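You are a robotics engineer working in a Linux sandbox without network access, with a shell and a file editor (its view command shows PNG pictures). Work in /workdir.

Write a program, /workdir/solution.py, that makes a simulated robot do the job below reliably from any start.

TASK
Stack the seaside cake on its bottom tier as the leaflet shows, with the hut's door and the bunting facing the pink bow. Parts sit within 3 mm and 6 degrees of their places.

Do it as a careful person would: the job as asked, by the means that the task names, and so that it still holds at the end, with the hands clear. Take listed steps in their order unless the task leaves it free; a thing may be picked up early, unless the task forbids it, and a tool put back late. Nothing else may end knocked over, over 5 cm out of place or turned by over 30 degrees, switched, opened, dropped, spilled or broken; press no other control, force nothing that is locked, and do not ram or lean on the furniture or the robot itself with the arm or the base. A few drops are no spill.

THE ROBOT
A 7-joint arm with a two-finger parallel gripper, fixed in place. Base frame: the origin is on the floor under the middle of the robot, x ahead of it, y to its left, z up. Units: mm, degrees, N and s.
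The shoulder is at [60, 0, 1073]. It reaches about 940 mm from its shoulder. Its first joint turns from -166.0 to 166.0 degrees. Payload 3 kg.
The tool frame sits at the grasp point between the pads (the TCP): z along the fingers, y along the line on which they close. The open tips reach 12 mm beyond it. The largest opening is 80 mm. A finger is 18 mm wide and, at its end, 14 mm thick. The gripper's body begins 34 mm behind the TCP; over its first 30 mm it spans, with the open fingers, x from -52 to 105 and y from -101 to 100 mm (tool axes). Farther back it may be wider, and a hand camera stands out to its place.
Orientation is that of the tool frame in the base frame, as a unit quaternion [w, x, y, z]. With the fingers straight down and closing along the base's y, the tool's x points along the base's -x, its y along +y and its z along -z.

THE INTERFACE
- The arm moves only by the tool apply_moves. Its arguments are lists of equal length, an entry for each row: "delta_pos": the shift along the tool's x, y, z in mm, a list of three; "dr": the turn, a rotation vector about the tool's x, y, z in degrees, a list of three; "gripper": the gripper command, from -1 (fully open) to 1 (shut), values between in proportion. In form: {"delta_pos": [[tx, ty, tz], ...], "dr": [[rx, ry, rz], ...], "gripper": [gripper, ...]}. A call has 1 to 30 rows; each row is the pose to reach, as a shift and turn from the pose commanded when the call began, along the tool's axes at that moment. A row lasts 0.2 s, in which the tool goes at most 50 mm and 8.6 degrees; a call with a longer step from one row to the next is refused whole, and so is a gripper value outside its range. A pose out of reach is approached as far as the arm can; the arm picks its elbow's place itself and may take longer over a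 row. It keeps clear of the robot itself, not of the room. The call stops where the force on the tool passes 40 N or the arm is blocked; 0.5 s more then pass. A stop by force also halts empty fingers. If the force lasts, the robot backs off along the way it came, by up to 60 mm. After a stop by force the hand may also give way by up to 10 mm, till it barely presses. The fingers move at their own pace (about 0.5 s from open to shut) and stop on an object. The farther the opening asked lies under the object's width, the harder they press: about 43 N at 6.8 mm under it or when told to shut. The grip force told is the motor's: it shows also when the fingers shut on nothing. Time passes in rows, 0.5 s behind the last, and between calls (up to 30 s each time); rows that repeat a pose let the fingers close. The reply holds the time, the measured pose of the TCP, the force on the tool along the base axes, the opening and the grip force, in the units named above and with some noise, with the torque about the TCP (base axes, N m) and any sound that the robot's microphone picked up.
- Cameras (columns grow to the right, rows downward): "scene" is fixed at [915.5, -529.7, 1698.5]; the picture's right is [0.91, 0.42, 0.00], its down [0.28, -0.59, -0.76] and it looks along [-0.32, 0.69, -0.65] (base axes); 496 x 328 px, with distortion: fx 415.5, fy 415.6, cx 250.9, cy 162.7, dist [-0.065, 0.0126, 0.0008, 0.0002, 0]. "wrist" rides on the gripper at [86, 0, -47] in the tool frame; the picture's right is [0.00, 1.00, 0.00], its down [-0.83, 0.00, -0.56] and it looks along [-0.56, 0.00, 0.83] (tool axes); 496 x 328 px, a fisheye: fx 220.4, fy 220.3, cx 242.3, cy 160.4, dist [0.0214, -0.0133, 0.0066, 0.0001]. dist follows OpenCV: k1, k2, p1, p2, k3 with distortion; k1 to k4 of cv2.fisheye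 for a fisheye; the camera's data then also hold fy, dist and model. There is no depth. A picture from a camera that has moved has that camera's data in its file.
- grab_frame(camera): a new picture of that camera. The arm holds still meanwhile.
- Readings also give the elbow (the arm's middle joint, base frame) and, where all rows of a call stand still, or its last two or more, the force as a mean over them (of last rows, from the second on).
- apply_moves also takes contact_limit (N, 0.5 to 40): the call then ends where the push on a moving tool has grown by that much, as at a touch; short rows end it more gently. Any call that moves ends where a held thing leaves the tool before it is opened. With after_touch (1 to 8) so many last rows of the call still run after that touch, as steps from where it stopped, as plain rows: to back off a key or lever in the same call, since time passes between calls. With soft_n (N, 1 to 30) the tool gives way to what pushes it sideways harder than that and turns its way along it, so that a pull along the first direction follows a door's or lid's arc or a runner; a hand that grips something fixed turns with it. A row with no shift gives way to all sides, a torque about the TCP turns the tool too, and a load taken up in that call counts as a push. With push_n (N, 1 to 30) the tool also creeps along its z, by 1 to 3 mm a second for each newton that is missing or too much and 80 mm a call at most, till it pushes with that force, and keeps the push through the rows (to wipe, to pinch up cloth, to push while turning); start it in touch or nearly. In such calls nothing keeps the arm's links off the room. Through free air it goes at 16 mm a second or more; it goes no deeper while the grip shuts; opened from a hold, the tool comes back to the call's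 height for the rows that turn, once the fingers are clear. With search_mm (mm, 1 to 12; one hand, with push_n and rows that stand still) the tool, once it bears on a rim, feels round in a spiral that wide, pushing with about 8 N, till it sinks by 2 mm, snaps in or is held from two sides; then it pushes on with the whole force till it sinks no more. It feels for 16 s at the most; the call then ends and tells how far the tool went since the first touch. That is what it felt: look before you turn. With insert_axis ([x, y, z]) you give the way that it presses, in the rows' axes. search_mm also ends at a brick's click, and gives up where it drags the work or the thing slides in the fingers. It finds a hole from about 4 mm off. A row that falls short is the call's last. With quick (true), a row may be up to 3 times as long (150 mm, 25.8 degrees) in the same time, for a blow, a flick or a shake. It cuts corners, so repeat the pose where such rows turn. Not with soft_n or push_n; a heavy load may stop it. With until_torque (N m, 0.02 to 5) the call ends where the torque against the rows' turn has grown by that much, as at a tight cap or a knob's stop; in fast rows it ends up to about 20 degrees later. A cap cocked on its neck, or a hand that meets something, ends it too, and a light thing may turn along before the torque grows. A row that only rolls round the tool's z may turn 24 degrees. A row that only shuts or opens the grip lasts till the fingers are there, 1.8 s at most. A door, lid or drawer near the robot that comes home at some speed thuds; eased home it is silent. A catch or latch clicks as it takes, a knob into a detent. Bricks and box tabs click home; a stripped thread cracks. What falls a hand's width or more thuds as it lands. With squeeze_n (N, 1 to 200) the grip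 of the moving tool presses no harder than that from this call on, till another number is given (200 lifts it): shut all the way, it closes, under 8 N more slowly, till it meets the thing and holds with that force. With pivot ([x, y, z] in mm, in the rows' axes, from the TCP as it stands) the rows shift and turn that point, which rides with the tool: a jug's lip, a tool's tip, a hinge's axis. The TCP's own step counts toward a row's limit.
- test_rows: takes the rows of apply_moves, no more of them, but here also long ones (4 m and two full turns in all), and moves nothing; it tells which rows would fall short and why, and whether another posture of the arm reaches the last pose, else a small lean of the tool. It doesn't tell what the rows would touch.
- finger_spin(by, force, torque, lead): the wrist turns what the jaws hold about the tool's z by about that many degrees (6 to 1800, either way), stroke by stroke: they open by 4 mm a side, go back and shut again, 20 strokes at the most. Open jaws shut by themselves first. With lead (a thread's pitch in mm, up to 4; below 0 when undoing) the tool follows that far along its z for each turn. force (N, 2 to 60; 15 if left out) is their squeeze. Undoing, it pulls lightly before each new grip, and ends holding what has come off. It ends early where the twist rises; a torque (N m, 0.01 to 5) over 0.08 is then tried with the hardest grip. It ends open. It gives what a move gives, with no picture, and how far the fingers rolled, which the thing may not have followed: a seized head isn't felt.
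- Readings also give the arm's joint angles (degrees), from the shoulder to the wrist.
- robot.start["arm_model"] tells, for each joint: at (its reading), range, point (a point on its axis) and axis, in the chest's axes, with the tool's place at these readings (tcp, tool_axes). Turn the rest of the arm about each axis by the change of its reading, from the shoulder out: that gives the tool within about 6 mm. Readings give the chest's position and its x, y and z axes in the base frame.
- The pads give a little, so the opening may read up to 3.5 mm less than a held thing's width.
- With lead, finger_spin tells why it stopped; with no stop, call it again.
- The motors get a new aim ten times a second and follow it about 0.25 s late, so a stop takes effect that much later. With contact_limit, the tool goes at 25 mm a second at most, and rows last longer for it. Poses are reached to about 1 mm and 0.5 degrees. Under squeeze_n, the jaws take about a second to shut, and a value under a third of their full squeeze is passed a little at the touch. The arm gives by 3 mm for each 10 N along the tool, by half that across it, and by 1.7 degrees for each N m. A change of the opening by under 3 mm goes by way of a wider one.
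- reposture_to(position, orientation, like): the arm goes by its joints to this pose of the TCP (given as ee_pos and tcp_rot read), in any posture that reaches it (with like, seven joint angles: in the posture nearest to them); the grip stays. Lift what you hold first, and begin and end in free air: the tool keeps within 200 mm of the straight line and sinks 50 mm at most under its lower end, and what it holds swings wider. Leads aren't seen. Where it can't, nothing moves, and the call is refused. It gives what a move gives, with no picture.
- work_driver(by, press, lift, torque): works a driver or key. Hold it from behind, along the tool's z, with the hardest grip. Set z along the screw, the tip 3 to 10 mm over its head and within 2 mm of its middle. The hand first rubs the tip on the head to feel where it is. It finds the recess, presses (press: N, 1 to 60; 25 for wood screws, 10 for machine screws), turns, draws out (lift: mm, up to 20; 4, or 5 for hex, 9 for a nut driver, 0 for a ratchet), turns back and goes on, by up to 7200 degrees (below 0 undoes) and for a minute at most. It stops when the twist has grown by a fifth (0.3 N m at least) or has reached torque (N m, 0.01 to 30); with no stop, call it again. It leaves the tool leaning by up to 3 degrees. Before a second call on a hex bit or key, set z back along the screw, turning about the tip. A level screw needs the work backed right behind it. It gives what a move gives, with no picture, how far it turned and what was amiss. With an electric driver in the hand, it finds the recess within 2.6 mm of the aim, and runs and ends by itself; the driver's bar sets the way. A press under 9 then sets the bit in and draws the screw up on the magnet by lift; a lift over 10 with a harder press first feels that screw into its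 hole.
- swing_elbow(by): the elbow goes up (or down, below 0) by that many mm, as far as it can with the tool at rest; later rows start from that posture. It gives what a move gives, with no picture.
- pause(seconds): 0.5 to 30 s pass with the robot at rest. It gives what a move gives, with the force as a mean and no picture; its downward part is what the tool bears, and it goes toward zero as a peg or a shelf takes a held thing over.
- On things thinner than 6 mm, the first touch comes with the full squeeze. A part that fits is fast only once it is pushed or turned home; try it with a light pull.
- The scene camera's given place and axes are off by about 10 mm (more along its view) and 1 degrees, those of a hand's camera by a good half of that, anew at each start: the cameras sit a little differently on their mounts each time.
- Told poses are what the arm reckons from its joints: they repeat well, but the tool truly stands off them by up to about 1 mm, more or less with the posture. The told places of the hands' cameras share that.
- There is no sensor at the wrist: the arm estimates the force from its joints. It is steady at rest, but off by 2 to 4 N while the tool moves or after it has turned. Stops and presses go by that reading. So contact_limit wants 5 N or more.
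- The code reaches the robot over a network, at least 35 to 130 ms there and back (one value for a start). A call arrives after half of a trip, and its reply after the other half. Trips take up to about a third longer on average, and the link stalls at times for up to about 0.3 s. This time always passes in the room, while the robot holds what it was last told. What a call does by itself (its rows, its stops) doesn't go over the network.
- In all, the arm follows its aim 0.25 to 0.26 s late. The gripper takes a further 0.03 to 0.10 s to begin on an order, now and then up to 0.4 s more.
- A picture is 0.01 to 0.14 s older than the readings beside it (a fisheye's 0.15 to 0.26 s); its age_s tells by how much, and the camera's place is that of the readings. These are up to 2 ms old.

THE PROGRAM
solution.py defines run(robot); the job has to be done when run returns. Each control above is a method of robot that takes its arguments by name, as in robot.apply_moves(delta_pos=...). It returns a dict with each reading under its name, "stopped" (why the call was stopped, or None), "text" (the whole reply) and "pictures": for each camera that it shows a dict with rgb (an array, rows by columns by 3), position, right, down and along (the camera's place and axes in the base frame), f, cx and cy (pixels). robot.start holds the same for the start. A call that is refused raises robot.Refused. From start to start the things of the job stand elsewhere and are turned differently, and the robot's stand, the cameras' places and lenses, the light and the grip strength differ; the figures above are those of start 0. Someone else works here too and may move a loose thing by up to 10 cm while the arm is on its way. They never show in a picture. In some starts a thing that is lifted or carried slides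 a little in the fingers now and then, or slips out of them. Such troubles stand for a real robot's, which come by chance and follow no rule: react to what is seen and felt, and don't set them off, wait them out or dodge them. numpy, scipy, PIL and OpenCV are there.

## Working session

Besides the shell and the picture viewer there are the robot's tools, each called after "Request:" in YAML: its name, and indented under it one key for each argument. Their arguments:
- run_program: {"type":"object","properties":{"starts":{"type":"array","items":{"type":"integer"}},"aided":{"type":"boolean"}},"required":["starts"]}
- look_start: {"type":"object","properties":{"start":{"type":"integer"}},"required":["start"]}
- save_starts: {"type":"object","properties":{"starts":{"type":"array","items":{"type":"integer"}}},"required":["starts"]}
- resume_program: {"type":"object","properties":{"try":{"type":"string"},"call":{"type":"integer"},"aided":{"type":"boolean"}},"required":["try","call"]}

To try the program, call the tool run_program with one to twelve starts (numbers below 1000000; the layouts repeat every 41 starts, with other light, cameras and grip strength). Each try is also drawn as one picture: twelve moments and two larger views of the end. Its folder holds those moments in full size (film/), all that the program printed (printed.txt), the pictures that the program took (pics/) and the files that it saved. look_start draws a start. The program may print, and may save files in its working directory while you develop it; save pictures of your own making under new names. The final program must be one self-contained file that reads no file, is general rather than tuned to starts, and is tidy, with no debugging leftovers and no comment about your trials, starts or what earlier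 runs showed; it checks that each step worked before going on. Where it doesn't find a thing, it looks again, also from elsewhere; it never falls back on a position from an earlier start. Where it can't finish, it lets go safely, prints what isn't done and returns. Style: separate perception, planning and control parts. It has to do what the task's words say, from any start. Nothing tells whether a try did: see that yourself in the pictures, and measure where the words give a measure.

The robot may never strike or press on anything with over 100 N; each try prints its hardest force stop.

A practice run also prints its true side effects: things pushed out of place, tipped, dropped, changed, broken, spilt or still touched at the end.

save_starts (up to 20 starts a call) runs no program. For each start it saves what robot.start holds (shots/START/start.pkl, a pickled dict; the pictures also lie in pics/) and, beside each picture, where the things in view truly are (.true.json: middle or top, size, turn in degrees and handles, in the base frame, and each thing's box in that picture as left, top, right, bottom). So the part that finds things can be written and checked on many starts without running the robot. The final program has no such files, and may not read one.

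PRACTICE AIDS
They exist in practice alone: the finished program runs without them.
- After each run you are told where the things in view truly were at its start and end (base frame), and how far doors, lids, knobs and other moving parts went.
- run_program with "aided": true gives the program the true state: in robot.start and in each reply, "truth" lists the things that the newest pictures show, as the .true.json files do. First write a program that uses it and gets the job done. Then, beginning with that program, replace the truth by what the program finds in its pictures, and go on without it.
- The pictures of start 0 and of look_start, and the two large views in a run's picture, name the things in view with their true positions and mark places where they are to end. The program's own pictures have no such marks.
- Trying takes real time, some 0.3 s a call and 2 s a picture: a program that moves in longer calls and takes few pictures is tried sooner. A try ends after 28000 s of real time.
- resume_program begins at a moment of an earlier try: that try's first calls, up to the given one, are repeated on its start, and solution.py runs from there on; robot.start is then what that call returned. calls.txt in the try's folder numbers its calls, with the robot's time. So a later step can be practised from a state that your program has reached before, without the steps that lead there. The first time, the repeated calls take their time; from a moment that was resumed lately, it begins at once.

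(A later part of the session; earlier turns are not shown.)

```bash
cd /workdir; cut -c1-190 runs/018_start0/trace.txt
```

```text
  11.8 gauge p[461.3 383.2 742.1] y-53.7 t0.0 [ 0.7   2.49 10.15 -0.18  0.23  0.54] [-0.01  0.04]
  11.8 locate top tier [0, 1, 2] True p[794.7 258.4 742.1] y-95.2 t0.0 0.91 ERR [-0.3  2.4  2.1] y1 t0 3.6s
  11.8 locate foam block [0, 1, 2] True p[632.6 161.6 742.1] y-44.7 t0.0 0.72  0.8s
  11.8 locate pillar block [0, 1, 2] True p[281.2 489.6 742.1] y-45.0 t0.0 0.77  0.8s
  11.8 locate cake pillar [0, 1, 2] True p[281.5 444.7 745.2] y-45.1 t0.3 0.83 ERR [-1.8  1.8  2. ] y-0 t0 0.7s
  11.8 locate cake pillar [0, 1, 2] True p[326.2 489.8 745.6] y-44.9 t0.1 0.81 ERR [-1.9  1.9  2.4] y0 t0 0.7s
  11.8 locate cake pillar [0, 1, 2] True p[236.2 489.6 745.3] y-44.7 t0.5 0.80 ERR [-1.3  1.8  2.1] y0 t0 0.5s
  11.8 locate cake pillar [0, 1, 2] True p[281.3 534.5 745.6] y-45.4 t0.5 0.74 ERR [-2.1  1.8  2.3] y-0 t0 0.4s
  11.8 locate separator plate [0, 1, 2] True p[374.3 641.7 742.1] y-71.0 t0.0 0.81 ERR [-1.7  0.7  2.6] y-0 t0 1.7s
  11.8 locate leaflet [0, 1, 2] True p[592.  786.6 742.1] y-32.1 t0.0 0.82  0.7s
  11.8 locate bunting arch [0, 1, 2] True p[661.9 191.3 746.8] y-43.1 t6.3 0.67 ERR [-0.9  2.6  2. ] y2 t2 0.6s
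  11.8 locate beach hut [0, 1, 2] True p[581.7  87.3 742.1] y120.5 t0.0 0.77 ERR [-1.3  2.3  2.3] y-0 t0 1.3s
  11.8 locate beach ball [0, 1, 2] True p[680.3 354.3 742.1] y-14.7 t0.0 0.76 ERR [0.3 3.3 2.6] y2 t0 1.9s
  48.6 gauge p[462.6 380.9 740.2] y-53.8 t0.0 [-2.93  0.9  12.04 -0.17  0.34  0.76] [-0.    0.04]
  64.1 locate beach hut [8, 9] True p[582.1  84.9 740.1] y120.8 t0.0 0.78 ERR [-0.9 -0.1  0.3] y-0 t0 1.1s
  64.1 grasp beach hut 1 (0.0, 32, 'lean 0') 0.1s
  81.5 picked beach hut v 10 w 31.7
  91.6 sight 11 hand [-0.7 -0.1  0.4  0.2 -1.1  0.2] 0.82 base [-0.1  0.   0.1  0. ] 0.89 w 31.7 ERR [0.1 0.2 0.2] y0 t0
  98.0 press 24 12 False went 21.9 side [ 0.5 -0.2] [-3.4, -2.6, 10.0]
 101.9 released beach hut v 12 [ 1.   0.2 -0.   0.   0.  -0.1] 0.85 ERR [ 0.3 -0.6  0.5] y0 t0
 113.0 locate beach ball [13, 14] True p[679.7 351.  740.2] y-16.9 t0.0 0.89 ERR [-0.3 -0.   0.6] y0 t0 1.4s
 113.0 grasp beach ball 1 (0.6, 28, 'lean 6') 0.3s
 128.7 picked beach ball v 15 w 26.2
 138.1 sight 16 hand [-0.2 -0.4 -0.4 -0.5  0.2  0.3] 0.86 base [ 0.2  0.2  0.  -0. ] 0.83 w 26.2 ERR [0.4 0.4 0.3] y0 t1
 146.8 press 26 12 False went 25.2 side [-0.4 -0.6] [0.8, 1.0, 0.9]
 152.7 released beach ball v 17 [   0.4   -1.2   -0.    -0.     0.  -150.2] 0.88 ERR [-0.2  0.3  0.7] y-0 t0
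 163.3 locate cake pillar [18, 19] True p[282.4 442.7 743.6] y-44.8 t0.3 0.79 ERR [-0.3 -0.   0.4] y0 t0 0.3s
 163.3 grasp cake pillar 4 (0.0, 25, 'lean 0') 0.4s
 178.9 picked cake pillar v 20 w 23.9
 184.5 sight 21 hand [ 0.2  0.2 -0.2 -0.2 -0.4  0.1] 0.74 base [ 0.4 -0.4 -0.  -0.4] 0.94 w 23.7 ERR [ 0.  -0.3  0.3] y-0 t0
 196.3 press 46 12 False went 43.8 side [-0.2  0.2] [-2.1, -1.8, 11.6]
 200.0 released cake pillar v 22 [ 0.4 -0.6  0.   0.   0.   0. ] 0.73 ERR [ 0.1 -0.2  1. ] y-1 t0
 210.5 locate cake pillar [23, 24] True p[237.8 487.7 743.4] y-46.5 t0.2 0.77 ERR [ 0.8 -0.   0.2] y-2 t0 0.3s
 210.5 grasp cake pillar 3 (0.0, 25, 'lean 0') 0.3s
 224.9 picked cake pillar v 25 w 24.6
 231.3 sight 26 hand [-0.2  0.3 -0.7 -0.  -0.3 -0.1] 0.77 base [-0.1  0.1  0.  -0. ] 0.93 w 24.6 ERR [ 0.5  0.1 -0.4] y-2 t0
 243.4 press 46 12 False went 44.2 side [-0.1 -0.2] [2.4, -0.1, 1.9]
 247.3 released cake pillar v 27 [ 0.9 -0.6 -0.  -0.   0.   0.2] 0.76 ERR [-0.1 -0.1  1. ] y-2 t0
 257.6 locate cake pillar [28, 29] True p[328.1 488.  743.5] y-44.5 t0.1 0.78 ERR [0.1 0.1 0.2] y0 t0 0.5s
 257.6 grasp cake pillar 2 (0.0, 25, 'lean 0') 0.5s
 273.3 picked cake pillar v 30 w 23.9
 278.4 sight 31 hand [ 0.1  0.2 -0.3  0.2 -0.2  0.1] 0.76 base [ 0.2 -0.1 -0.   0.1] 0.92 w 23.9 ERR [0.3 0.2 0.6] y-0 t0
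 288.2 press 46 12 False went 44.1 side [-0.3  0.6] [-0.3, 1.5, 3.9]
 292.9 released cake pillar v 32 [-0.2 -0.7  0.  -0.  -0.  -0. ] 0.63 ERR [ 0.  -0.4  1. ] y-2 t0
 303.2 locate cake pillar [33, 34] True p[282.9 533.1 743.7] y-44.7 t0.1 0.74 ERR [-0.1  0.2  0.5] y0 t0 0.6s
 303.2 grasp cake pillar 1 (0.0, 25, 'lean 0') 0.6s
 320.9 picked cake pillar v 35 w 23.7
 334.0 sight 36 hand [-0.1  0.3 -0.4 -0.3 -0.1  0. ] 0.70 base [ 0.  -0.3 -0.  -0.1] 0.86 w 23.7 ERR [0.2 0.3 0.5] y1 t0
 346.8 press 46 12 False went 43.6 side [0.5 0.3] [0.2, 0.3, 2.7]
 351.5 released cake pillar v 37 [-0.2 -0.7  0.   0.  -0.   0. ] 0.68 ERR [ 0.2 -0.1  1. ] y2 t0
 362.7 locate separator plate [38, 39] True p[376.1 640.4 740.1] y-71.2 t0.0 0.77 ERR [ 0.1 -0.6  0.6] y-0 t0 1.3s
 362.7 grasp separator plate 1 (0.0, 12, 'lean 0') 0.5s
 379.3 picked separator plate v 40 w 11.7
 385.6 sight 41 hand [-0.2  0.1 -0.  -0.2 -0.2  0. ] 0.72 base [-0.  0.  0. -0.] 0.60 w 11.7 ERR [-0.4  0.  -0.2] y-0 t0
 388.5 press 12 6 False went 12.7 side [0.3 0.1] [0.2, 1.0, -1.0]
 392.6 press 12 6 False went 12.6 side [-0.5  0.2] [0.2, -0.2, 0.3]
 396.8    follow stopped in row 7: the force on the tool changed by as much as was asked; the commanded pose now lies on the row's line, as far along as the tool got {'stopped in row 7': "th
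 396.8 press 12 6 True went 6.6 side [0.5 0.4] [0.5, 0.4, 1.3]
 403.6 press 17 12 False went 12.9 side [0.3 0.2] [1.1, -2.6, 7.9]
 407.9 released separator plate v 42 [ 0.1  0.  -0.1  0.  -0.  -0.2] 0.70 ERR [0.6 0.1 1. ] y-0 t0
 419.5 locate top tier [43, 44] True p[794.4 255.5 740.1] y-95.8 t0.0 0.88 ERR [-0.6 -0.5  0.1] y0 t0 2.9s
 419.5 grasp top tier 1 (0.0, 21.5, 'lean 0') 0.4s
 442.5 picked top tier v 45 w 22.1
 450.4 sight 46 hand [-0.  -0.2 -0.2 -0.2 -0.3 -0.1] 0.88 base [-0.1 -0.2 -0.   0.1] 0.70 w 22.1 ERR [-0.4 -0.   0.4] y0 t0
 457.8 press 41.5 12 False went 37.4 side [ 0.5 -0.2] [-2.1, -0.5, 7.3]
 462.5 released top tier v 47 [ 0.4 -0.6 -0.1  0.1  0.1 -0.3] 0.78 ERR [-1.  -0.6  0.9] y-1 t0
 474.1 locate bunting arch [48, 49] True p[660.1 186.4 744.3] y-45.1 t2.3 0.83 ERR [ 0.4  0.  -0.1] y-0 t2 0.5s
 474.1 grasp bunting arch 1 (0.0, 4, 'lean 2') 0.1s
 493.0 picked bunting arch v 50 w 4.4
 500.0 sight 51 hand [ 0.3 -0.2  0.1 -0.3 -0.1 -0.1] 0.85 base [ 0.2  1.  -0.   0.1] 0.82 w 4.4 ERR [ 0.4 -0.2  0.2] y0 t0
 512.7 press 28 8 False went 23.4 side [0.5 0.6] [-1.9, 0.0, 6.3]
 517.0 released bunting arch v 52 [-0.2  2.1 -0.  -0.1 -0.  -0.9] 0.68 ERR [1.5 0.1 0.7] y-1 t1
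```

View /workdir/runs/018_start0/film.png

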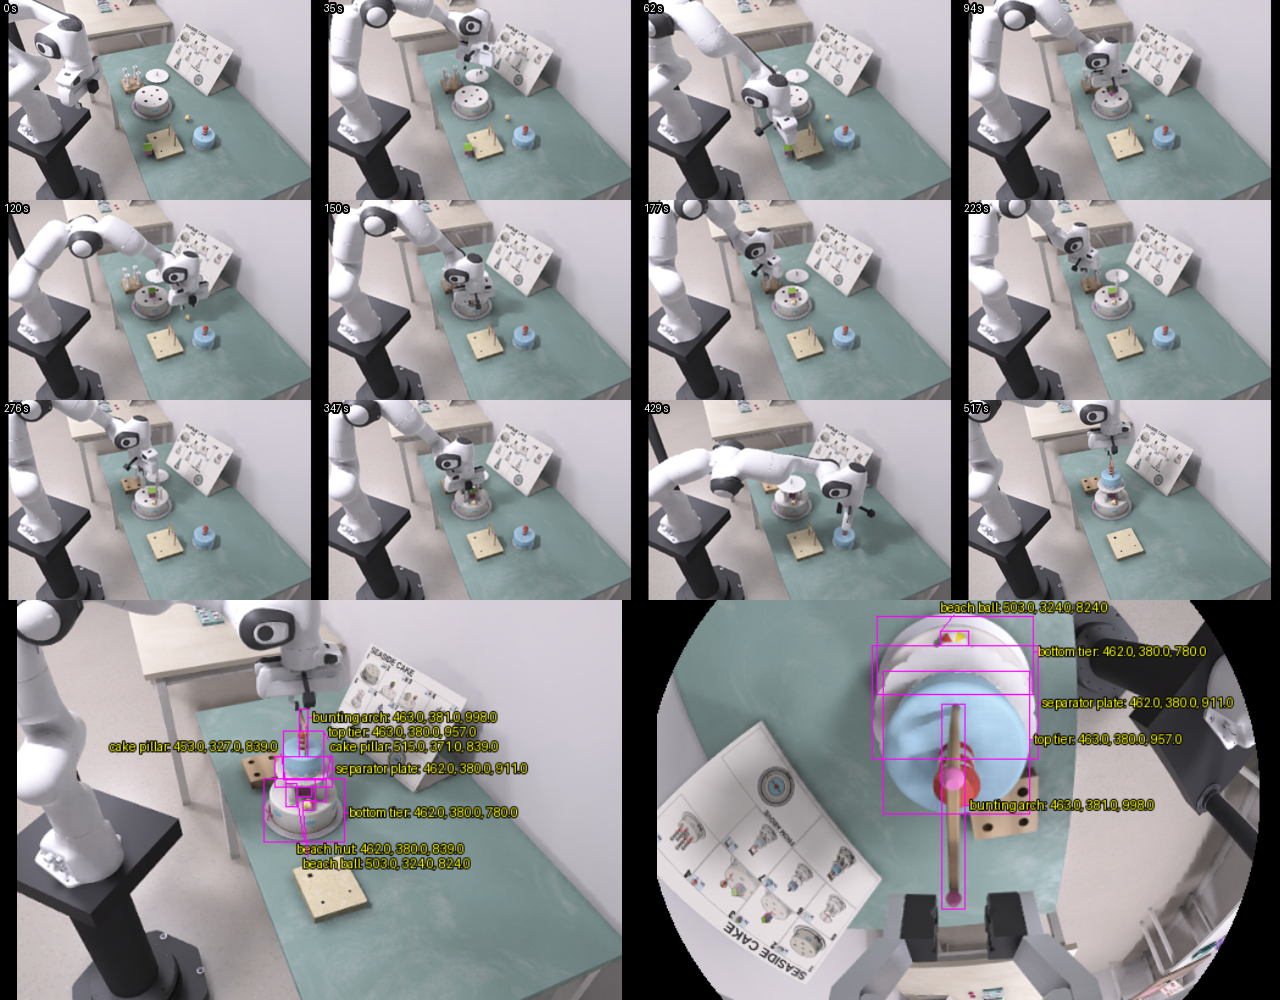

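```bash
cd /workdir; ls; wc -l src/*; cat mk.sh; cat src/a_geom.py src/b_shapes.py src/c_things.py
```

```text
mk.sh
pics
runs
shots
solution.py
src
start0
tmp
   84 src/a_geom.py
  142 src/b_shapes.py
  154 src/c_things.py
  185 src/d_view.py
  272 src/e_search.py
  282 src/f_plan.py
   92 src/g_arm.py
  308 src/h_job.py
 1519 total
#!/bin/bash
cd /workdir; if [ "$1" = final ]; then cat src/[a-z]_*.py > solution.py; else cat src/[a-z]_*.py tmp/dbg.py $@ > solution.py; fi
cd /tmp && python3 -c "exec(open('/workdir/solution.py').read())" && wc -l /workdir/solution.py
import itertools
from dataclasses import dataclass, field

import cv2
import numpy as np
from scipy.optimize import least_squares
from scipy.spatial import ConvexHull
from scipy.spatial.transform import Rotation

# ----------------------------------------------------------------------------
# Geometry (poses are 4 x 4 matrices; mm and degrees)
# ----------------------------------------------------------------------------

X, Y, Z = np.eye(3)


def shift(x=0.0, y=0.0, z=0.0):
    pose = np.eye(4)
    pose[:3, 3] = x, y, z
    return pose


def turn(axis, degrees=1.0):
    pose = np.eye(4)
    pose[:3, :3] = Rotation.from_rotvec(np.asarray(axis, float) * degrees, degrees=True).as_matrix()
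    return pose


def nudge(six):
    """The pose made of a shift (first three) and a rotation vector (last three)."""
    return shift(*six[:3]) @ turn(six[3:])


def nudges(sixes):
    poses = np.tile(np.eye(4), (len(sixes), 1, 1))
    poses[:, :3, :3], poses[:, :3, 3] = Rotation.from_rotvec(sixes[:, 3:], degrees=True).as_matrix(), sixes[:, :3]
    return poses


def swing(start, end):
    """The shortest turn that takes one direction to another."""
    return turn(unit(np.cross(start, end)), angle_between(start, end))


def difference(a, b):
    """The nudge that takes pose a to pose b, in the axes of a."""
    step = inverse(a) @ b
    return np.r_[step[:3, 3], Rotation.from_matrix(step[:3, :3]).as_rotvec(degrees=True)]


def inverse(pose):
    return np.linalg.inv(pose)


def carry(pose, points):
    """Points moved by a pose, or by each of a stack of poses."""
    return points @ np.swapaxes(pose[..., :3, :3], -1, -2) + pose[..., None, :3, 3]


def unit(vectors):
    return vectors / (np.linalg.norm(vectors, axis=-1, keepdims=True) + 1e-12)


def heading(vector):
    return np.degrees(np.arctan2(vector[1], vector[0]))


def angle_between(a, b):
    return np.degrees(np.arccos(np.clip(np.sum(unit(a) * unit(b), axis=-1), -1, 1)))


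def wrap(degrees, period=360.0):
    return (degrees + period / 2) % period - period / 2


def tool_pose(position, azimuth, lean=0.0):
    """Fingers pointing down, leant towards the azimuth; the camera rides on the opposite side."""
    return shift(*position) @ turn(Z, azimuth) @ turn(Y, 180 - lean)


def nearest_turn(pose, like, period):
    """The pose, turned about its own z by whole periods so that it points most nearly like another."""
    spin = heading(pose[:3, :3].T @ like[:3, 0])
    return pose @ turn(Z, spin - wrap(spin, period))

# ----------------------------------------------------------------------------
# Shapes: every thing is a union of convex solids, with marks drawn on them
# ----------------------------------------------------------------------------

# log(red / green) and log(blue / green) in white light, how far blur may fade them, and their spread
COLOURS = {
    "white": (0.0, 0.0, 1.0, 0.035), "table": (-0.17, -0.025, 0.85, 0.035), "sky": (-0.22, 0.11, 0.75, 0.035),
    "lime": (-0.3, -0.9, 0.4, 0.06), "pink": (0.57, 0.38, 0.25, 0.05), "blue": (-0.58, 0.19, 0.45, 0.05),
    "red": (0.85, -0.1, 0.25, 0.05), "yellow": (0.1, -1.25, 0.3, 0.06), "wood": (0.14, -0.22, 0.75, 0.035),
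    "foam": (0.04, -0.16, 0.8, 0.03),
}
COLOUR_INDEX = {name: i for i, name in enumerate(COLOURS)}


def circle(radius, centre, sides=32, u=X, v=Y):
    angles = np.linspace(0, 2 * np.pi, sides, endpoint=False)[:, None]
    return np.asarray(centre) + radius * (np.cos(angles) * u + np.sin(angles) * v)


def lathe(profile, x=0.0, y=0.0, sides=32):
    """Corners of an upright turned solid with this (radius, height) profile."""
    return np.vstack([circle(radius, (x, y, z), sides) for radius, z in profile])


def box(xs, ys, zs):
    return np.array(list(itertools.product(xs, ys, zs)), float)


def prism(outline, ys):
    """Corners of an (x, z) outline drawn out along y."""
    return np.array([(x, y, z) for x, z in outline for y in ys], float)


def sphere(radius, centre, longitudes=range(0, 360, 30), rings=7):
    down, around = np.meshgrid(np.linspace(0, np.pi, rings), np.radians(list(longitudes)))
    rays = np.stack([np.sin(down) * np.cos(around), np.sin(down) * np.sin(around), np.cos(down)], -1)
    return np.asarray(centre) + radius * rays.reshape(-1, 3)


def spread_out(points, count):
    """Picks points so that each is as far as can be from those before it."""
    picks, gaps = [], np.full(len(points), np.inf)
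    for _ in range(count):
        picks.append(gaps.argmax())
        gaps = np.minimum(gaps, np.sum((points - points[picks[-1]]) ** 2, axis=1))
    return picks


class Solid:
    def __init__(self, corners, colour="white", weight=1.0):
        """The weight is how much the solid's edges count when it is fitted to a picture."""
        self.hull = ConvexHull(corners)
        self.planes = np.unique(self.hull.equations.round(5) + 0.0, axis=0)
        self.corners = corners[self.hull.vertices]
        self.centre = (self.corners.min(0) + self.corners.max(0)) / 2
        self.radius = np.linalg.norm(self.corners - self.centre, axis=1).max()
        self.colour, self.weight = COLOUR_INDEX[colour], weight

    def edges(self):
        """Each edge's ends and the normals of the two faces that meet in it."""
        normals = self.hull.equations[:, :3]
        for i, (triangle, neighbours) in enumerate(zip(self.hull.simplices, self.hull.neighbors)):
            for k, j in enumerate(neighbours):
                if j > i and normals[i] @ normals[j] < 0.99999:
                    yield *self.hull.points[np.delete(triangle, k)], normals[i], normals[j], self.weight

    def distance(self, points):
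        """A lower bound of the distance to the solid, negative inside."""
        return (points @ self.planes[:, :3].T + self.planes[:, 3]).max(-1)

    def hits(self, eye, rays):
        """How far from the eye each ray enters the solid; infinite for those that pass it."""
        depths = np.full(len(rays), np.inf)
        towards = self.centre - eye
        near = np.flatnonzero(np.maximum(rays @ towards, 0) ** 2 >= towards @ towards - self.radius ** 2)
        if len(near):
            slope = rays[near] @ self.planes[:, :3].T + 1e-9
            crossing = -(self.planes[:, :3] @ eye + self.planes[:, 3] + 0.15) / slope
            enter, leave = np.where(slope < 0, crossing, 0).max(1), np.where(slope > 0, crossing, np.inf).min(1)
            depths[near] = np.where(enter < leave, enter, np.inf)
        return depths


@dataclass
class Mark:
    """A closed line on a face: the rim of a hole, or a painted patch."""
    outline: np.ndarray
    normal: np.ndarray
    weight: float = 1.0
    colour: str = ""

    def edges(self):
        for a, b in zip(self.outline, np.roll(self.outline, -1, axis=0)):
            yield a, b, self.normal, self.normal, self.weight


class Shape:
    """Solids and marks, sampled along their edges and over their surface."""

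    def __init__(self, solids, marks=(), step=1.5):
        self.solids, self.marks, self.step = solids, marks, step
        self.corners = np.vstack([solid.corners for solid in solids])
        self.corners = self.corners[ConvexHull(self.corners).vertices]
        self.centre = (self.corners.min(0) + self.corners.max(0)) / 2
        self.radius = np.linalg.norm(self.corners - self.centre, axis=1).max()
        self._sample_edges()
        self._sample_surface()

    def distance(self, points):
        return np.min([solid.distance(points) for solid in self.solids], axis=0)

    def _sample_edges(self):
        rows = []
        for source in [*self.solids, *self.marks]:
            for a, b, first, second, weight in source.edges():
                length = np.linalg.norm(b - a)
                count = max(1, round(length / self.step))
                rows += [np.r_[a + (b - a) * (k + 0.5) / count, unit(b - a), first, second,
                               weight * length / count / self.step, isinstance(source, Mark)] for k in range(count)]
        rows = np.array(rows)
        rows = rows[(self.distance(rows[:, :3]) > -0.15) & (rows[:, 12] > 0)]
        self.edge_points, self.tangents, self.first, self.second = np.split(rows[:, :12], 4, axis=1)
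        self.edge_weights, self.drawn = rows[:, 12], rows[:, 13] > 0
        self.sharp = self.drawn | (np.sum(self.first * self.second, axis=1) < 0.8)

    def _sample_surface(self, count=400):
        random = np.random.default_rng(0)
        faces = np.vstack([solid.hull.points[solid.hull.simplices] for solid in self.solids])
        normals = np.vstack([solid.hull.equations[:, :3] for solid in self.solids])
        colours = np.concatenate([[solid.colour] * len(solid.hull.simplices) for solid in self.solids])
        areas = np.linalg.norm(np.cross(faces[:, 1] - faces[:, 0], faces[:, 2] - faces[:, 0]), axis=1)
        picks = random.choice(len(faces), 10 * count, p=areas / areas.sum())
        points = np.einsum("nk,nkd->nd", random.dirichlet(np.ones(3), len(picks)), faces[picks])
        bare = np.flatnonzero(self.distance(points + 0.3 * normals[picks]) > 0.1)
        bare = bare[spread_out((points + 0.04 * self.radius * normals[picks])[bare], count)]
        self.skin, self.skin_normals, self.skin_colours = points[bare], normals[picks[bare]], colours[picks[bare]]
        for mark in self.marks:
            if mark.colour:
                near = (self.skin > mark.outline.min(0) - 0.7 * np.abs(mark.normal)).all(1) \
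                    & (self.skin < mark.outline.max(0) + 0.7 * np.abs(mark.normal)).all(1)
                self.skin_colours[near] = COLOUR_INDEX[mark.colour]


def upright_patch(xs, zs, y):
    return np.array([(xs[0], y, zs[0]), (xs[1], y, zs[0]), (xs[1], y, zs[1]), (xs[0], y, zs[1])], float)


def cake(radius, bottom, top, fillet, sides):
    arc = [(radius - fillet * (1 - np.cos(a)), top - fillet * (1 - np.sin(a))) for a in np.radians([0, 30, 60, 90])]
    return lathe([(radius, bottom), *arc], sides=sides)


# Each thing has its origin under its middle and its front towards -y.
TIER_TOP = 80.0
PILLAR_HOLES = [(38, 38), (-38, 38), (-38, -38), (38, -38)]
BALL_HOLE = (69, 0)


def tier_shape():
    holes = [Mark(circle(9, (x, y, TIER_TOP)), Z, 3) for x, y in PILLAR_HOLES]
    holes.append(Mark(turn(Z, 45)[:3, :3].dot(circle(7.35, (0, 0, TIER_TOP), 4).T).T, Z, 3))
    holes.append(Mark(circle(3, (*BALL_HOLE, TIER_TOP), 16), Z, 6))
    return Shape([Solid(cake(90, 8, TIER_TOP, 5, 72), weight=0.3),
                  Solid(lathe([(109.5, 0), (109.5, 8)], sides=72), weight=0.3)], holes, step=2)


def hut_shape():
    solids = [Solid(prism([(-18, 16), (18, 16), (18, 50.9), (0, 66.8), (-18, 50.9)], (-16, 16)), "pink"),
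              Solid(box((-4.7, 4.7), (-4.7, 4.7), (0, 16)))]
    marks = [Mark(upright_patch((-7.2, 7.2), (16, 42), -16.5), -Y, 1, "blue"),
             Mark(circle(4.2, (0, -16.5, 52.5), 16, X, Z), -Y, 1, "yellow")]
    for side in (-1, 1):
        roof = [(0, 70.5), (22.4 * side, 50.8), (20.6 * side, 48.7), (0, 66.8)]
        solids.append(Solid(prism(roof, (-18.1, 18.1)), "lime"))
        marks.append(Mark(upright_patch((7.7 * side, 12.9 * side), (16, 50.9), -16), -Y, 0.5, "white"))
    return Shape(solids, marks)


def ball_shape():
    stripes = [Solid(sphere(14.1, (0, 0, 30.8), np.linspace(45 * k, 45 * k + 45, 4), 13), colour)
               for k, colour in enumerate(["red", "white", "yellow", "white"] * 2)]
    return Shape([*stripes, Solid(lathe([(1.6, 0), (2.6, 1.5), (2.6, 17.7)], sides=16))])


def pillar_shape():
    collar = [(9.6 + 3.5 * np.cos(a), 41.7 + 4.3 * np.sin(a)) for a in np.radians(np.arange(-90, 91, 22.5))]
    return Shape([Solid(lathe([(7.2, 0), (8.7, 2), (8.7, 37.4)])), Solid(lathe(collar, sides=24), weight=0.5),
                  Solid(lathe([(9.6, 46), (9.6, 104.4)]), weight=0.6), Solid(lathe([(12.5, 104.4), (12.5, 115.5)]))],
                 [Mark(circle(5.3, (0, 0, 115.5), 24), Z, 2)])


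def plate_shape():
    angles = np.linspace(0, 2 * np.pi, 128, endpoint=False)[:, None]
    rim = circle(70.4 + 2.6 * np.abs(np.cos(8 * angles)), (0, 0, 0), 128)
    solids = [Solid(lathe([(70.4, 9), (70.4, 13.5)], sides=48), weight=0),
              Solid(lathe([(6, 13.5), (6, 42), (1.5, 47)], sides=24))]
    solids += [Solid(lathe([(5, 0), (5, 9)], x, y, 12), weight=0) for x, y in PILLAR_HOLES]
    return Shape(solids, [Mark(rim + 13.5 * Z, Z), Mark(rim + 9 * Z, Z, 0.3)], step=2)


def top_tier_shape():
    tower = np.linspace((12, 62.2), (10.1, 96.3), 5)
    solids = [Solid(lathe(tower[k:k + 2], sides=24), "white" if k % 2 else "red") for k in range(4)]
    solids += [Solid(cake(50, 0, 62.2, 6, 48), "sky", 0.7), Solid(lathe([(13, 96.3), (13, 99.3)], sides=24), "red"),
               Solid(lathe([(7.2, 99.3), (7.2, 106.3)], sides=16), "yellow", 0.5),
               Solid(lathe([(9.1, 106.3), (0, 112)], sides=16), "red")]
    return Shape(solids, [Mark(circle(2.6, (x, 0, 62.2), 16), Z, 5) for x in (-34, 34)])


def arch_shape():
    solids = [Solid(box((-34, 34), (-2.25, 2.25), (92.4, 99.9)), "wood")]
    for x in (-34, 34):
        solids += [Solid(lathe([(2.4, 0), (2.4, 102)], x, sides=16), "wood"), Solid(sphere(4, (x, 0, 105.2)), "pink")]
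    flag = np.array([(-5.65, 92.4), (5.65, 92.4), (5.65, 79.6), (0, 72.2), (-5.65, 79.6)])
    solids += [Solid(prism(flag + (x, 0), (-0.4, 0.4)), colour, 0.5)
               for x, colour in zip(range(-24, 25, 12), ["yellow", "blue", "pink", "blue", "yellow"])]
    return Shape(solids)


def leaflet_shape():
    page = prism([(-96.5, 0), (54, 265.5), (56, 265.5), (-94.5, 0)], (-210, 210))[:, [1, 0, 2]]
    return Shape([Solid(page), Solid(page + 2 * Y, "wood", weight=0)], step=8)


FINGER = Shape([Solid(box((-10, 10), (0, 15), (-13, 13))),
                Solid(np.vstack([box((-10, 10), (2, 20), (-8,)), box((-12, 12), (14, 42), (-34,))]))], step=5)


@dataclass
class Grip:
    """The tool's pose in a part's frame, the part's width there, and how unwelcome that hold is."""
    pose: np.ndarray
    width: float
    cost: float


def grips(point, width, azimuths, leans, cost=0.0, short=0.0):
    """Holds round a point of a part; short keeps the fingers back by that much."""
    return [Grip(tool_pose(point, azimuth, lean) @ shift(z=-short), width, cost + abs(lean) / 10)
            for azimuth in azimuths for lean in leans]


def tilted(degrees, rolls):
    """What points up in a part's frame when it lies tilted that far, on each of these sides."""
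    return [(turn(Z, roll) @ turn(Y, degrees))[:3, 2] for roll in rolls]


ALL_ROUND = range(0, 360, 15)
ANY_LEAN = range(-90, 91, 6)
SIDEWAYS = [lean for lean in ANY_LEAN if abs(lean) > 50]


@dataclass(eq=False)
class Kind:
    name: str
    shape: Shape
    period: float = 360.0  # the turn about its z after which it fits its place again
    peg: float = 0.0  # how deep it sinks into its place
    grips: list = field(default_factory=list)
    lying: list = field(default_factory=list)
    wobble: float = 3.0  # how far its tilt may differ from that of the nearest way to rest
    sockets: list = field(default_factory=list)  # the kinds that it holds ready, and where


TIER = Kind("bottom tier", tier_shape())
HUT = Kind("beach hut", hut_shape(), 360, 16,
           grips((0, 0, 42), 32, (0, 180), ANY_LEAN) + grips((0, 0, 29), 36, (90, 270), SIDEWAYS, short=6),
           tilted(83, (0, 180)) + tilted(86, (90, 270)) + tilted(138.7, (0, 180)))
BALL = Kind("beach ball", ball_shape(), 15, 18, grips((0, 0, 30.8), 28, ALL_ROUND, ANY_LEAN, short=5),
            tilted(70, range(0, 180, 30)) + tilted(100, range(0, 180, 45)), wobble=15)
PILLAR = Kind("cake pillar", pillar_shape(), 15, 38, grips((0, 0, 109), 25, ALL_ROUND, ANY_LEAN), tilted(90.5, (0,)))
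PLATE = Kind("separator plate", plate_shape(), 22.5, 9, grips((0, 0, 32), 12, ALL_ROUND, range(-36, 19, 6)))
TOP_TIER = Kind("top tier", top_tier_shape(), 180, 33.5, grips((0, 0, 83), 21.5, ALL_ROUND, range(-42, 25, 6)),
                tilted(90, (0,)))
ARCH = Kind("bunting arch", arch_shape(), 360, 20, grips((0, 0, 97), 4, (0, 180), range(-30, 31, 6)),
            tilted(91, (90,)))
FOAM = Kind("foam block", Shape([Solid(box((-75, 75), (-65, 65), (0, 24.5)), "foam")], step=4), 180,
            sockets=[(ARCH, turn(Z, side) @ shift(y=38.3, z=4)) for side in (0, 180)])
RACK = Kind("pillar block", Shape([Solid(box((-58, 58), (-58, 58), (0, 30.5)), "wood")], step=4), 90,
            sockets=[(PILLAR, shift(x, y, 4)) for x in (-32, 32) for y in (-32, 32)])
LEAFLET = Kind("leaflet", leaflet_shape())


@dataclass(eq=False)
class Thing:
    kind: Kind
    pose: np.ndarray = None  # None while it isn't known

    @property
    def middle(self):
        return carry(self.pose, self.kind.shape.centre[None])[0]

    @property
    def tilt(self):
        return angle_between(self.pose[:3, 2], Z)
```

```bash
cd /workdir; cat src/d_view.py
```

```text
# ----------------------------------------------------------------------------
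# Perception: pictures, and shapes fitted to them
# ----------------------------------------------------------------------------

class Optics:
    """What has been learnt about the hand camera: its true seat and its colour cast."""

    def __init__(self):
        self.correction = np.eye(4)
        self.cast = np.zeros(2)


class View:
    """A hand camera's picture, with the tool's pose and opening when it was taken."""

    def __init__(self, picture, tool, opening, optics):
        self.tool, self.opening, self.optics = tool, opening, optics
        self.told = shift(*picture["position"])
        axes = np.stack([picture["right"], picture["down"], picture["along"]], axis=1)
        self.told[:3, :3] = Rotation.from_matrix(axes).as_matrix()
        self.focal = np.array([picture["f"], picture["fy"]])
        self.middle = np.array([picture["cx"], picture["cy"]])
        self.dist = np.array(picture["dist"], float)
        rgb = picture["rgb"].astype(np.float32)
        red, green, blue = cv2.split(rgb)
        self.tones = cv2.merge([(red + green + blue) / 3, 0.7 * (red - green), 0.7 * (blue - green)])
        logs = np.log(cv2.GaussianBlur(rgb, (0, 0), 0.8) + 6)
        self.chroma = logs[..., [0, 2]] - logs[..., [1]]
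        self.usable = self._usable()

    @property
    def pose(self):
        return self.told @ self.optics.correction

    @property
    def eye(self):
        return self.pose[:3, 3]

    def _usable(self):
        """Pixels inside the lens's image circle."""
        rows, columns = np.indices(self.tones.shape[:2])
        inside = np.hypot(columns - self.middle[0], rows - self.middle[1]) < 0.95 * self.tones.shape[1] / 2
        return cv2.erode(inside.astype(np.float32), np.ones((5, 5)), borderValue=0)

    def project(self, points, camera=None):
        camera = self.pose if camera is None else camera
        local = (points - camera[:3, 3]) @ camera[:3, :3]
        off = np.hypot(local[..., 0], local[..., 1]) + 1e-9
        angle = np.minimum(np.arctan2(off, local[..., 2]), 1.5)
        bent = angle * np.polyval(np.r_[self.dist[::-1], 1], angle ** 2)
        return self.middle + self.focal * local[..., :2] * (bent / off)[..., None]

    def rays(self, pixels):
        plane = (pixels - self.middle) / self.focal
        bent = np.linalg.norm(plane, axis=-1, keepdims=True) + 1e-9
        angle = bent
        for _ in range(4):
            angle = bent / np.polyval(np.r_[self.dist[::-1], 1], angle ** 2)
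        return np.concatenate([plane / bent * np.sin(angle), np.cos(angle)], -1) @ self.pose[:3, :3].T

    def on_plane(self, pixels, height):
        """Where the pixels' rays meet a level plane; rays that hardly fall are left out."""
        rays = self.rays(pixels)
        rays = rays[rays[:, 2] < -0.25]
        return self.eye + rays * (height - self.eye[2]) / rays[:, 2:]

    def colours(self):
        """For each pixel, the logarithm of the chance of each of COLOURS."""
        chroma, chances = (self.chroma - self.optics.cast).astype(np.float32), []
        for *pure, faded, spread in COLOURS.values():
            pure = np.float32(pure)
            share = np.clip(chroma @ pure / (pure @ pure + 1e-6), faded, 1)
            gaps = cv2.magnitude(chroma[..., 0] - share * pure[0], chroma[..., 1] - share * pure[1]) / spread
            chances.append(1 / (1 + gaps ** 2 / 4) ** 2)
        chances = np.stack(chances, -1)
        return np.log(chances / chances.sum(-1, keepdims=True) + 0.06)

    def index(self, pixels):
        height, width = self.usable.shape
        whole = np.rint(pixels).astype(int)
        return np.clip(whole[..., 1], 0, height - 1), np.clip(whole[..., 0], 0, width - 1)

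    def cast_rays(self, rays, screens):
        """How far the rays go till they meet the fingers or the (shape, pose) screens, and the colours they meet."""
        depths, colours = np.full(len(rays), np.inf), np.full(len(rays), -1)
        fingers = [(FINGER, self.tool @ turn(Z, side) @ shift(y=self.opening / 2)) for side in (0, 180)]
        for shape, pose in [*fingers, *screens]:
            eye, local = (self.eye - pose[:3, 3]) @ pose[:3, :3], rays @ pose[:3, :3]
            for solid in shape.solids:
                hits = solid.hits(eye, local)
                colours[hits < depths] = solid.colour
                depths = np.minimum(depths, hits)
        return depths, colours

    def sees(self, points, screens):
        """Which points are in the picture and not hidden."""
        depths, _ = self.cast_rays(unit(points - self.eye), screens)
        return (self.usable[self.index(self.project(points))] > 0) & (depths > np.linalg.norm(points - self.eye, axis=1) - 0.5)


class Outline:
    """The edges that a shape should show in a view, and the picture's edges across each of them."""

    def __init__(self, shape, pose, view, screens, reach, drawn_only=False):
        self.view = view
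        rays = unit(shape.edge_points - carry(inverse(pose), view.eye[None]))
        first, second = np.sum(rays * shape.first, axis=1), np.sum(rays * shape.second, axis=1)
        shown = (first * second < 0) | (shape.sharp & (np.minimum(first, second) < -0.1))
        shown = np.flatnonzero(shown & shape.drawn if drawn_only else shown)
        shown = shown[view.sees(carry(pose, shape.edge_points[shown]), [(shape, pose), *screens])]
        tangents = np.where(shape.sharp[:, None], shape.tangents, unit(np.cross(shape.first + shape.second, rays)))
        self.points = shape.edge_points[shown]
        self.pixels = view.project(carry(pose, self.points))
        along = view.project(carry(pose, self.points + 0.1 * tangents[shown])) - self.pixels
        self.weights = shape.edge_weights[shown] * np.minimum(np.linalg.norm(along, axis=1) * 10 * shape.step / 3, 1)
        self.normals = unit(along) @ np.array([[0, 1], [-1, 0]])
        facing = shape.first * np.abs(second)[:, None] + shape.second * np.abs(first)[:, None]
        outside = view.project(carry(pose, self.points + 0.1 * facing[shown])) - self.pixels
        self.outwards = np.sign(np.sum(outside * self.normals, axis=1)) * (first * second < 0)[shown]
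        if len(shown):
            self._find_edges(unit(along), reach)

    def _find_edges(self, along, reach):
        steps = np.arange(-reach - 2, reach + 2.1, 0.5)
        line = self.pixels[:, None] + steps[:, None] * self.normals[:, None]
        profile = sum(cv2.remap(self.view.tones, (line + side * along[:, None]).astype(np.float32), None,
                                cv2.INTER_LINEAR, borderMode=cv2.BORDER_REPLICATE) for side in (-1, 0, 1)) / 3
        slope = (profile[:, 3:-1] - profile[:, 1:-3] + profile[:, 4:] - profile[:, :-4]) / 3
        size = np.linalg.norm(slope, axis=2)
        before, here, after = size[:, :-2], size[:, 1:-1], size[:, 2:]
        peak = (here > before) & (here >= after)
        self.offsets = steps[3:-3] + 0.25 * (before - after) / np.minimum(before - 2 * here + after, -1e-6) * peak
        floor = 2.5 + 0.025 * profile[:, 3:-3, 0]
        self.strengths = peak * here ** 3 / (here ** 3 + floor ** 3)

    def misses(self, pose):
        """How far across its edge each point has moved at another pose, in pixels."""
        return np.sum((self.view.project(carry(pose, self.points)) - self.pixels) * self.normals, axis=1)

    def match(self, misses, blur):
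        """How well each point sits on an edge, and where that edge is."""
        votes = self.strengths * np.exp(-0.5 * ((self.offsets - misses[:, None]) / blur) ** 2)
        total = votes.sum(1)
        return total, (votes * self.offsets).sum(1) / (total + 1e-9)


def outlines(shape, pose, views, screens, reach, drawn_only=False):
    found = [Outline(shape, pose, view, screens, reach, drawn_only) for view in views]
    return [outline for outline in found if len(outline.points)]


def edge_support(shape, pose, views, screens=(), drawn_only=False):
    """The share of the shape's visible edges that the pictures show in the right place."""
    found = outlines(shape, pose, views, screens, 2, drawn_only)
    hits = sum(line.weights @ np.minimum(line.match(np.zeros(len(line.points)), 0.8)[0], 1) for line in found)
    return hits / (sum(line.weights.sum() for line in found) + 3)


def fit(shape, pose, views, freedom, screens=(), frame=None, blurs=(4, 2.5, 1.5, 1, 0.7), expected=None):
    """Moves a shape until its edges lie on those of the pictures.

    freedom: how far it may plausibly be from the expected pose, along and about the axes of the frame
    (by default the base's axes at the shape's middle). blurs: the search's width in pixels, stage by stage.
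    """
    expected = pose if expected is None else expected
    frame = shift(*carry(expected, shape.centre[None])[0]) if frame is None else frame
    local = inverse(frame) @ expected
    state = np.r_[difference(frame, pose @ inverse(local)), 0]
    stiffness = np.diag(1 / np.square([*freedom, 0.3]))  # the last unknown: how much the blur swells the outline
    for blur in blurs:
        found = outlines(shape, frame @ nudge(state[:6]) @ local, views, screens, int(2.5 * blur + 1.5))
        for _ in range(3):
            probes = [frame @ nudge(state[:6] + 0.01 * step) @ local for step in np.vstack([np.zeros(6), np.eye(6)])]
            normal, gradient = stiffness.copy(), -stiffness @ state
            for line in found:
                misses, *moved = [line.misses(probe) for probe in probes]
                slopes = np.vstack([(np.array(moved) - misses) / 0.01, line.outwards])
                misses = misses + state[6] * line.outwards
                total, targets = line.match(misses, blur)
                weights = line.weights * total / (total + 0.25) / max(1.0, blur / 2) ** 2
                normal += (slopes * weights) @ slopes.T
                gradient += (slopes * weights) @ (targets - misses)
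            state = state + np.linalg.solve(normal, gradient)
    return frame @ nudge(state[:6]) @ local
```

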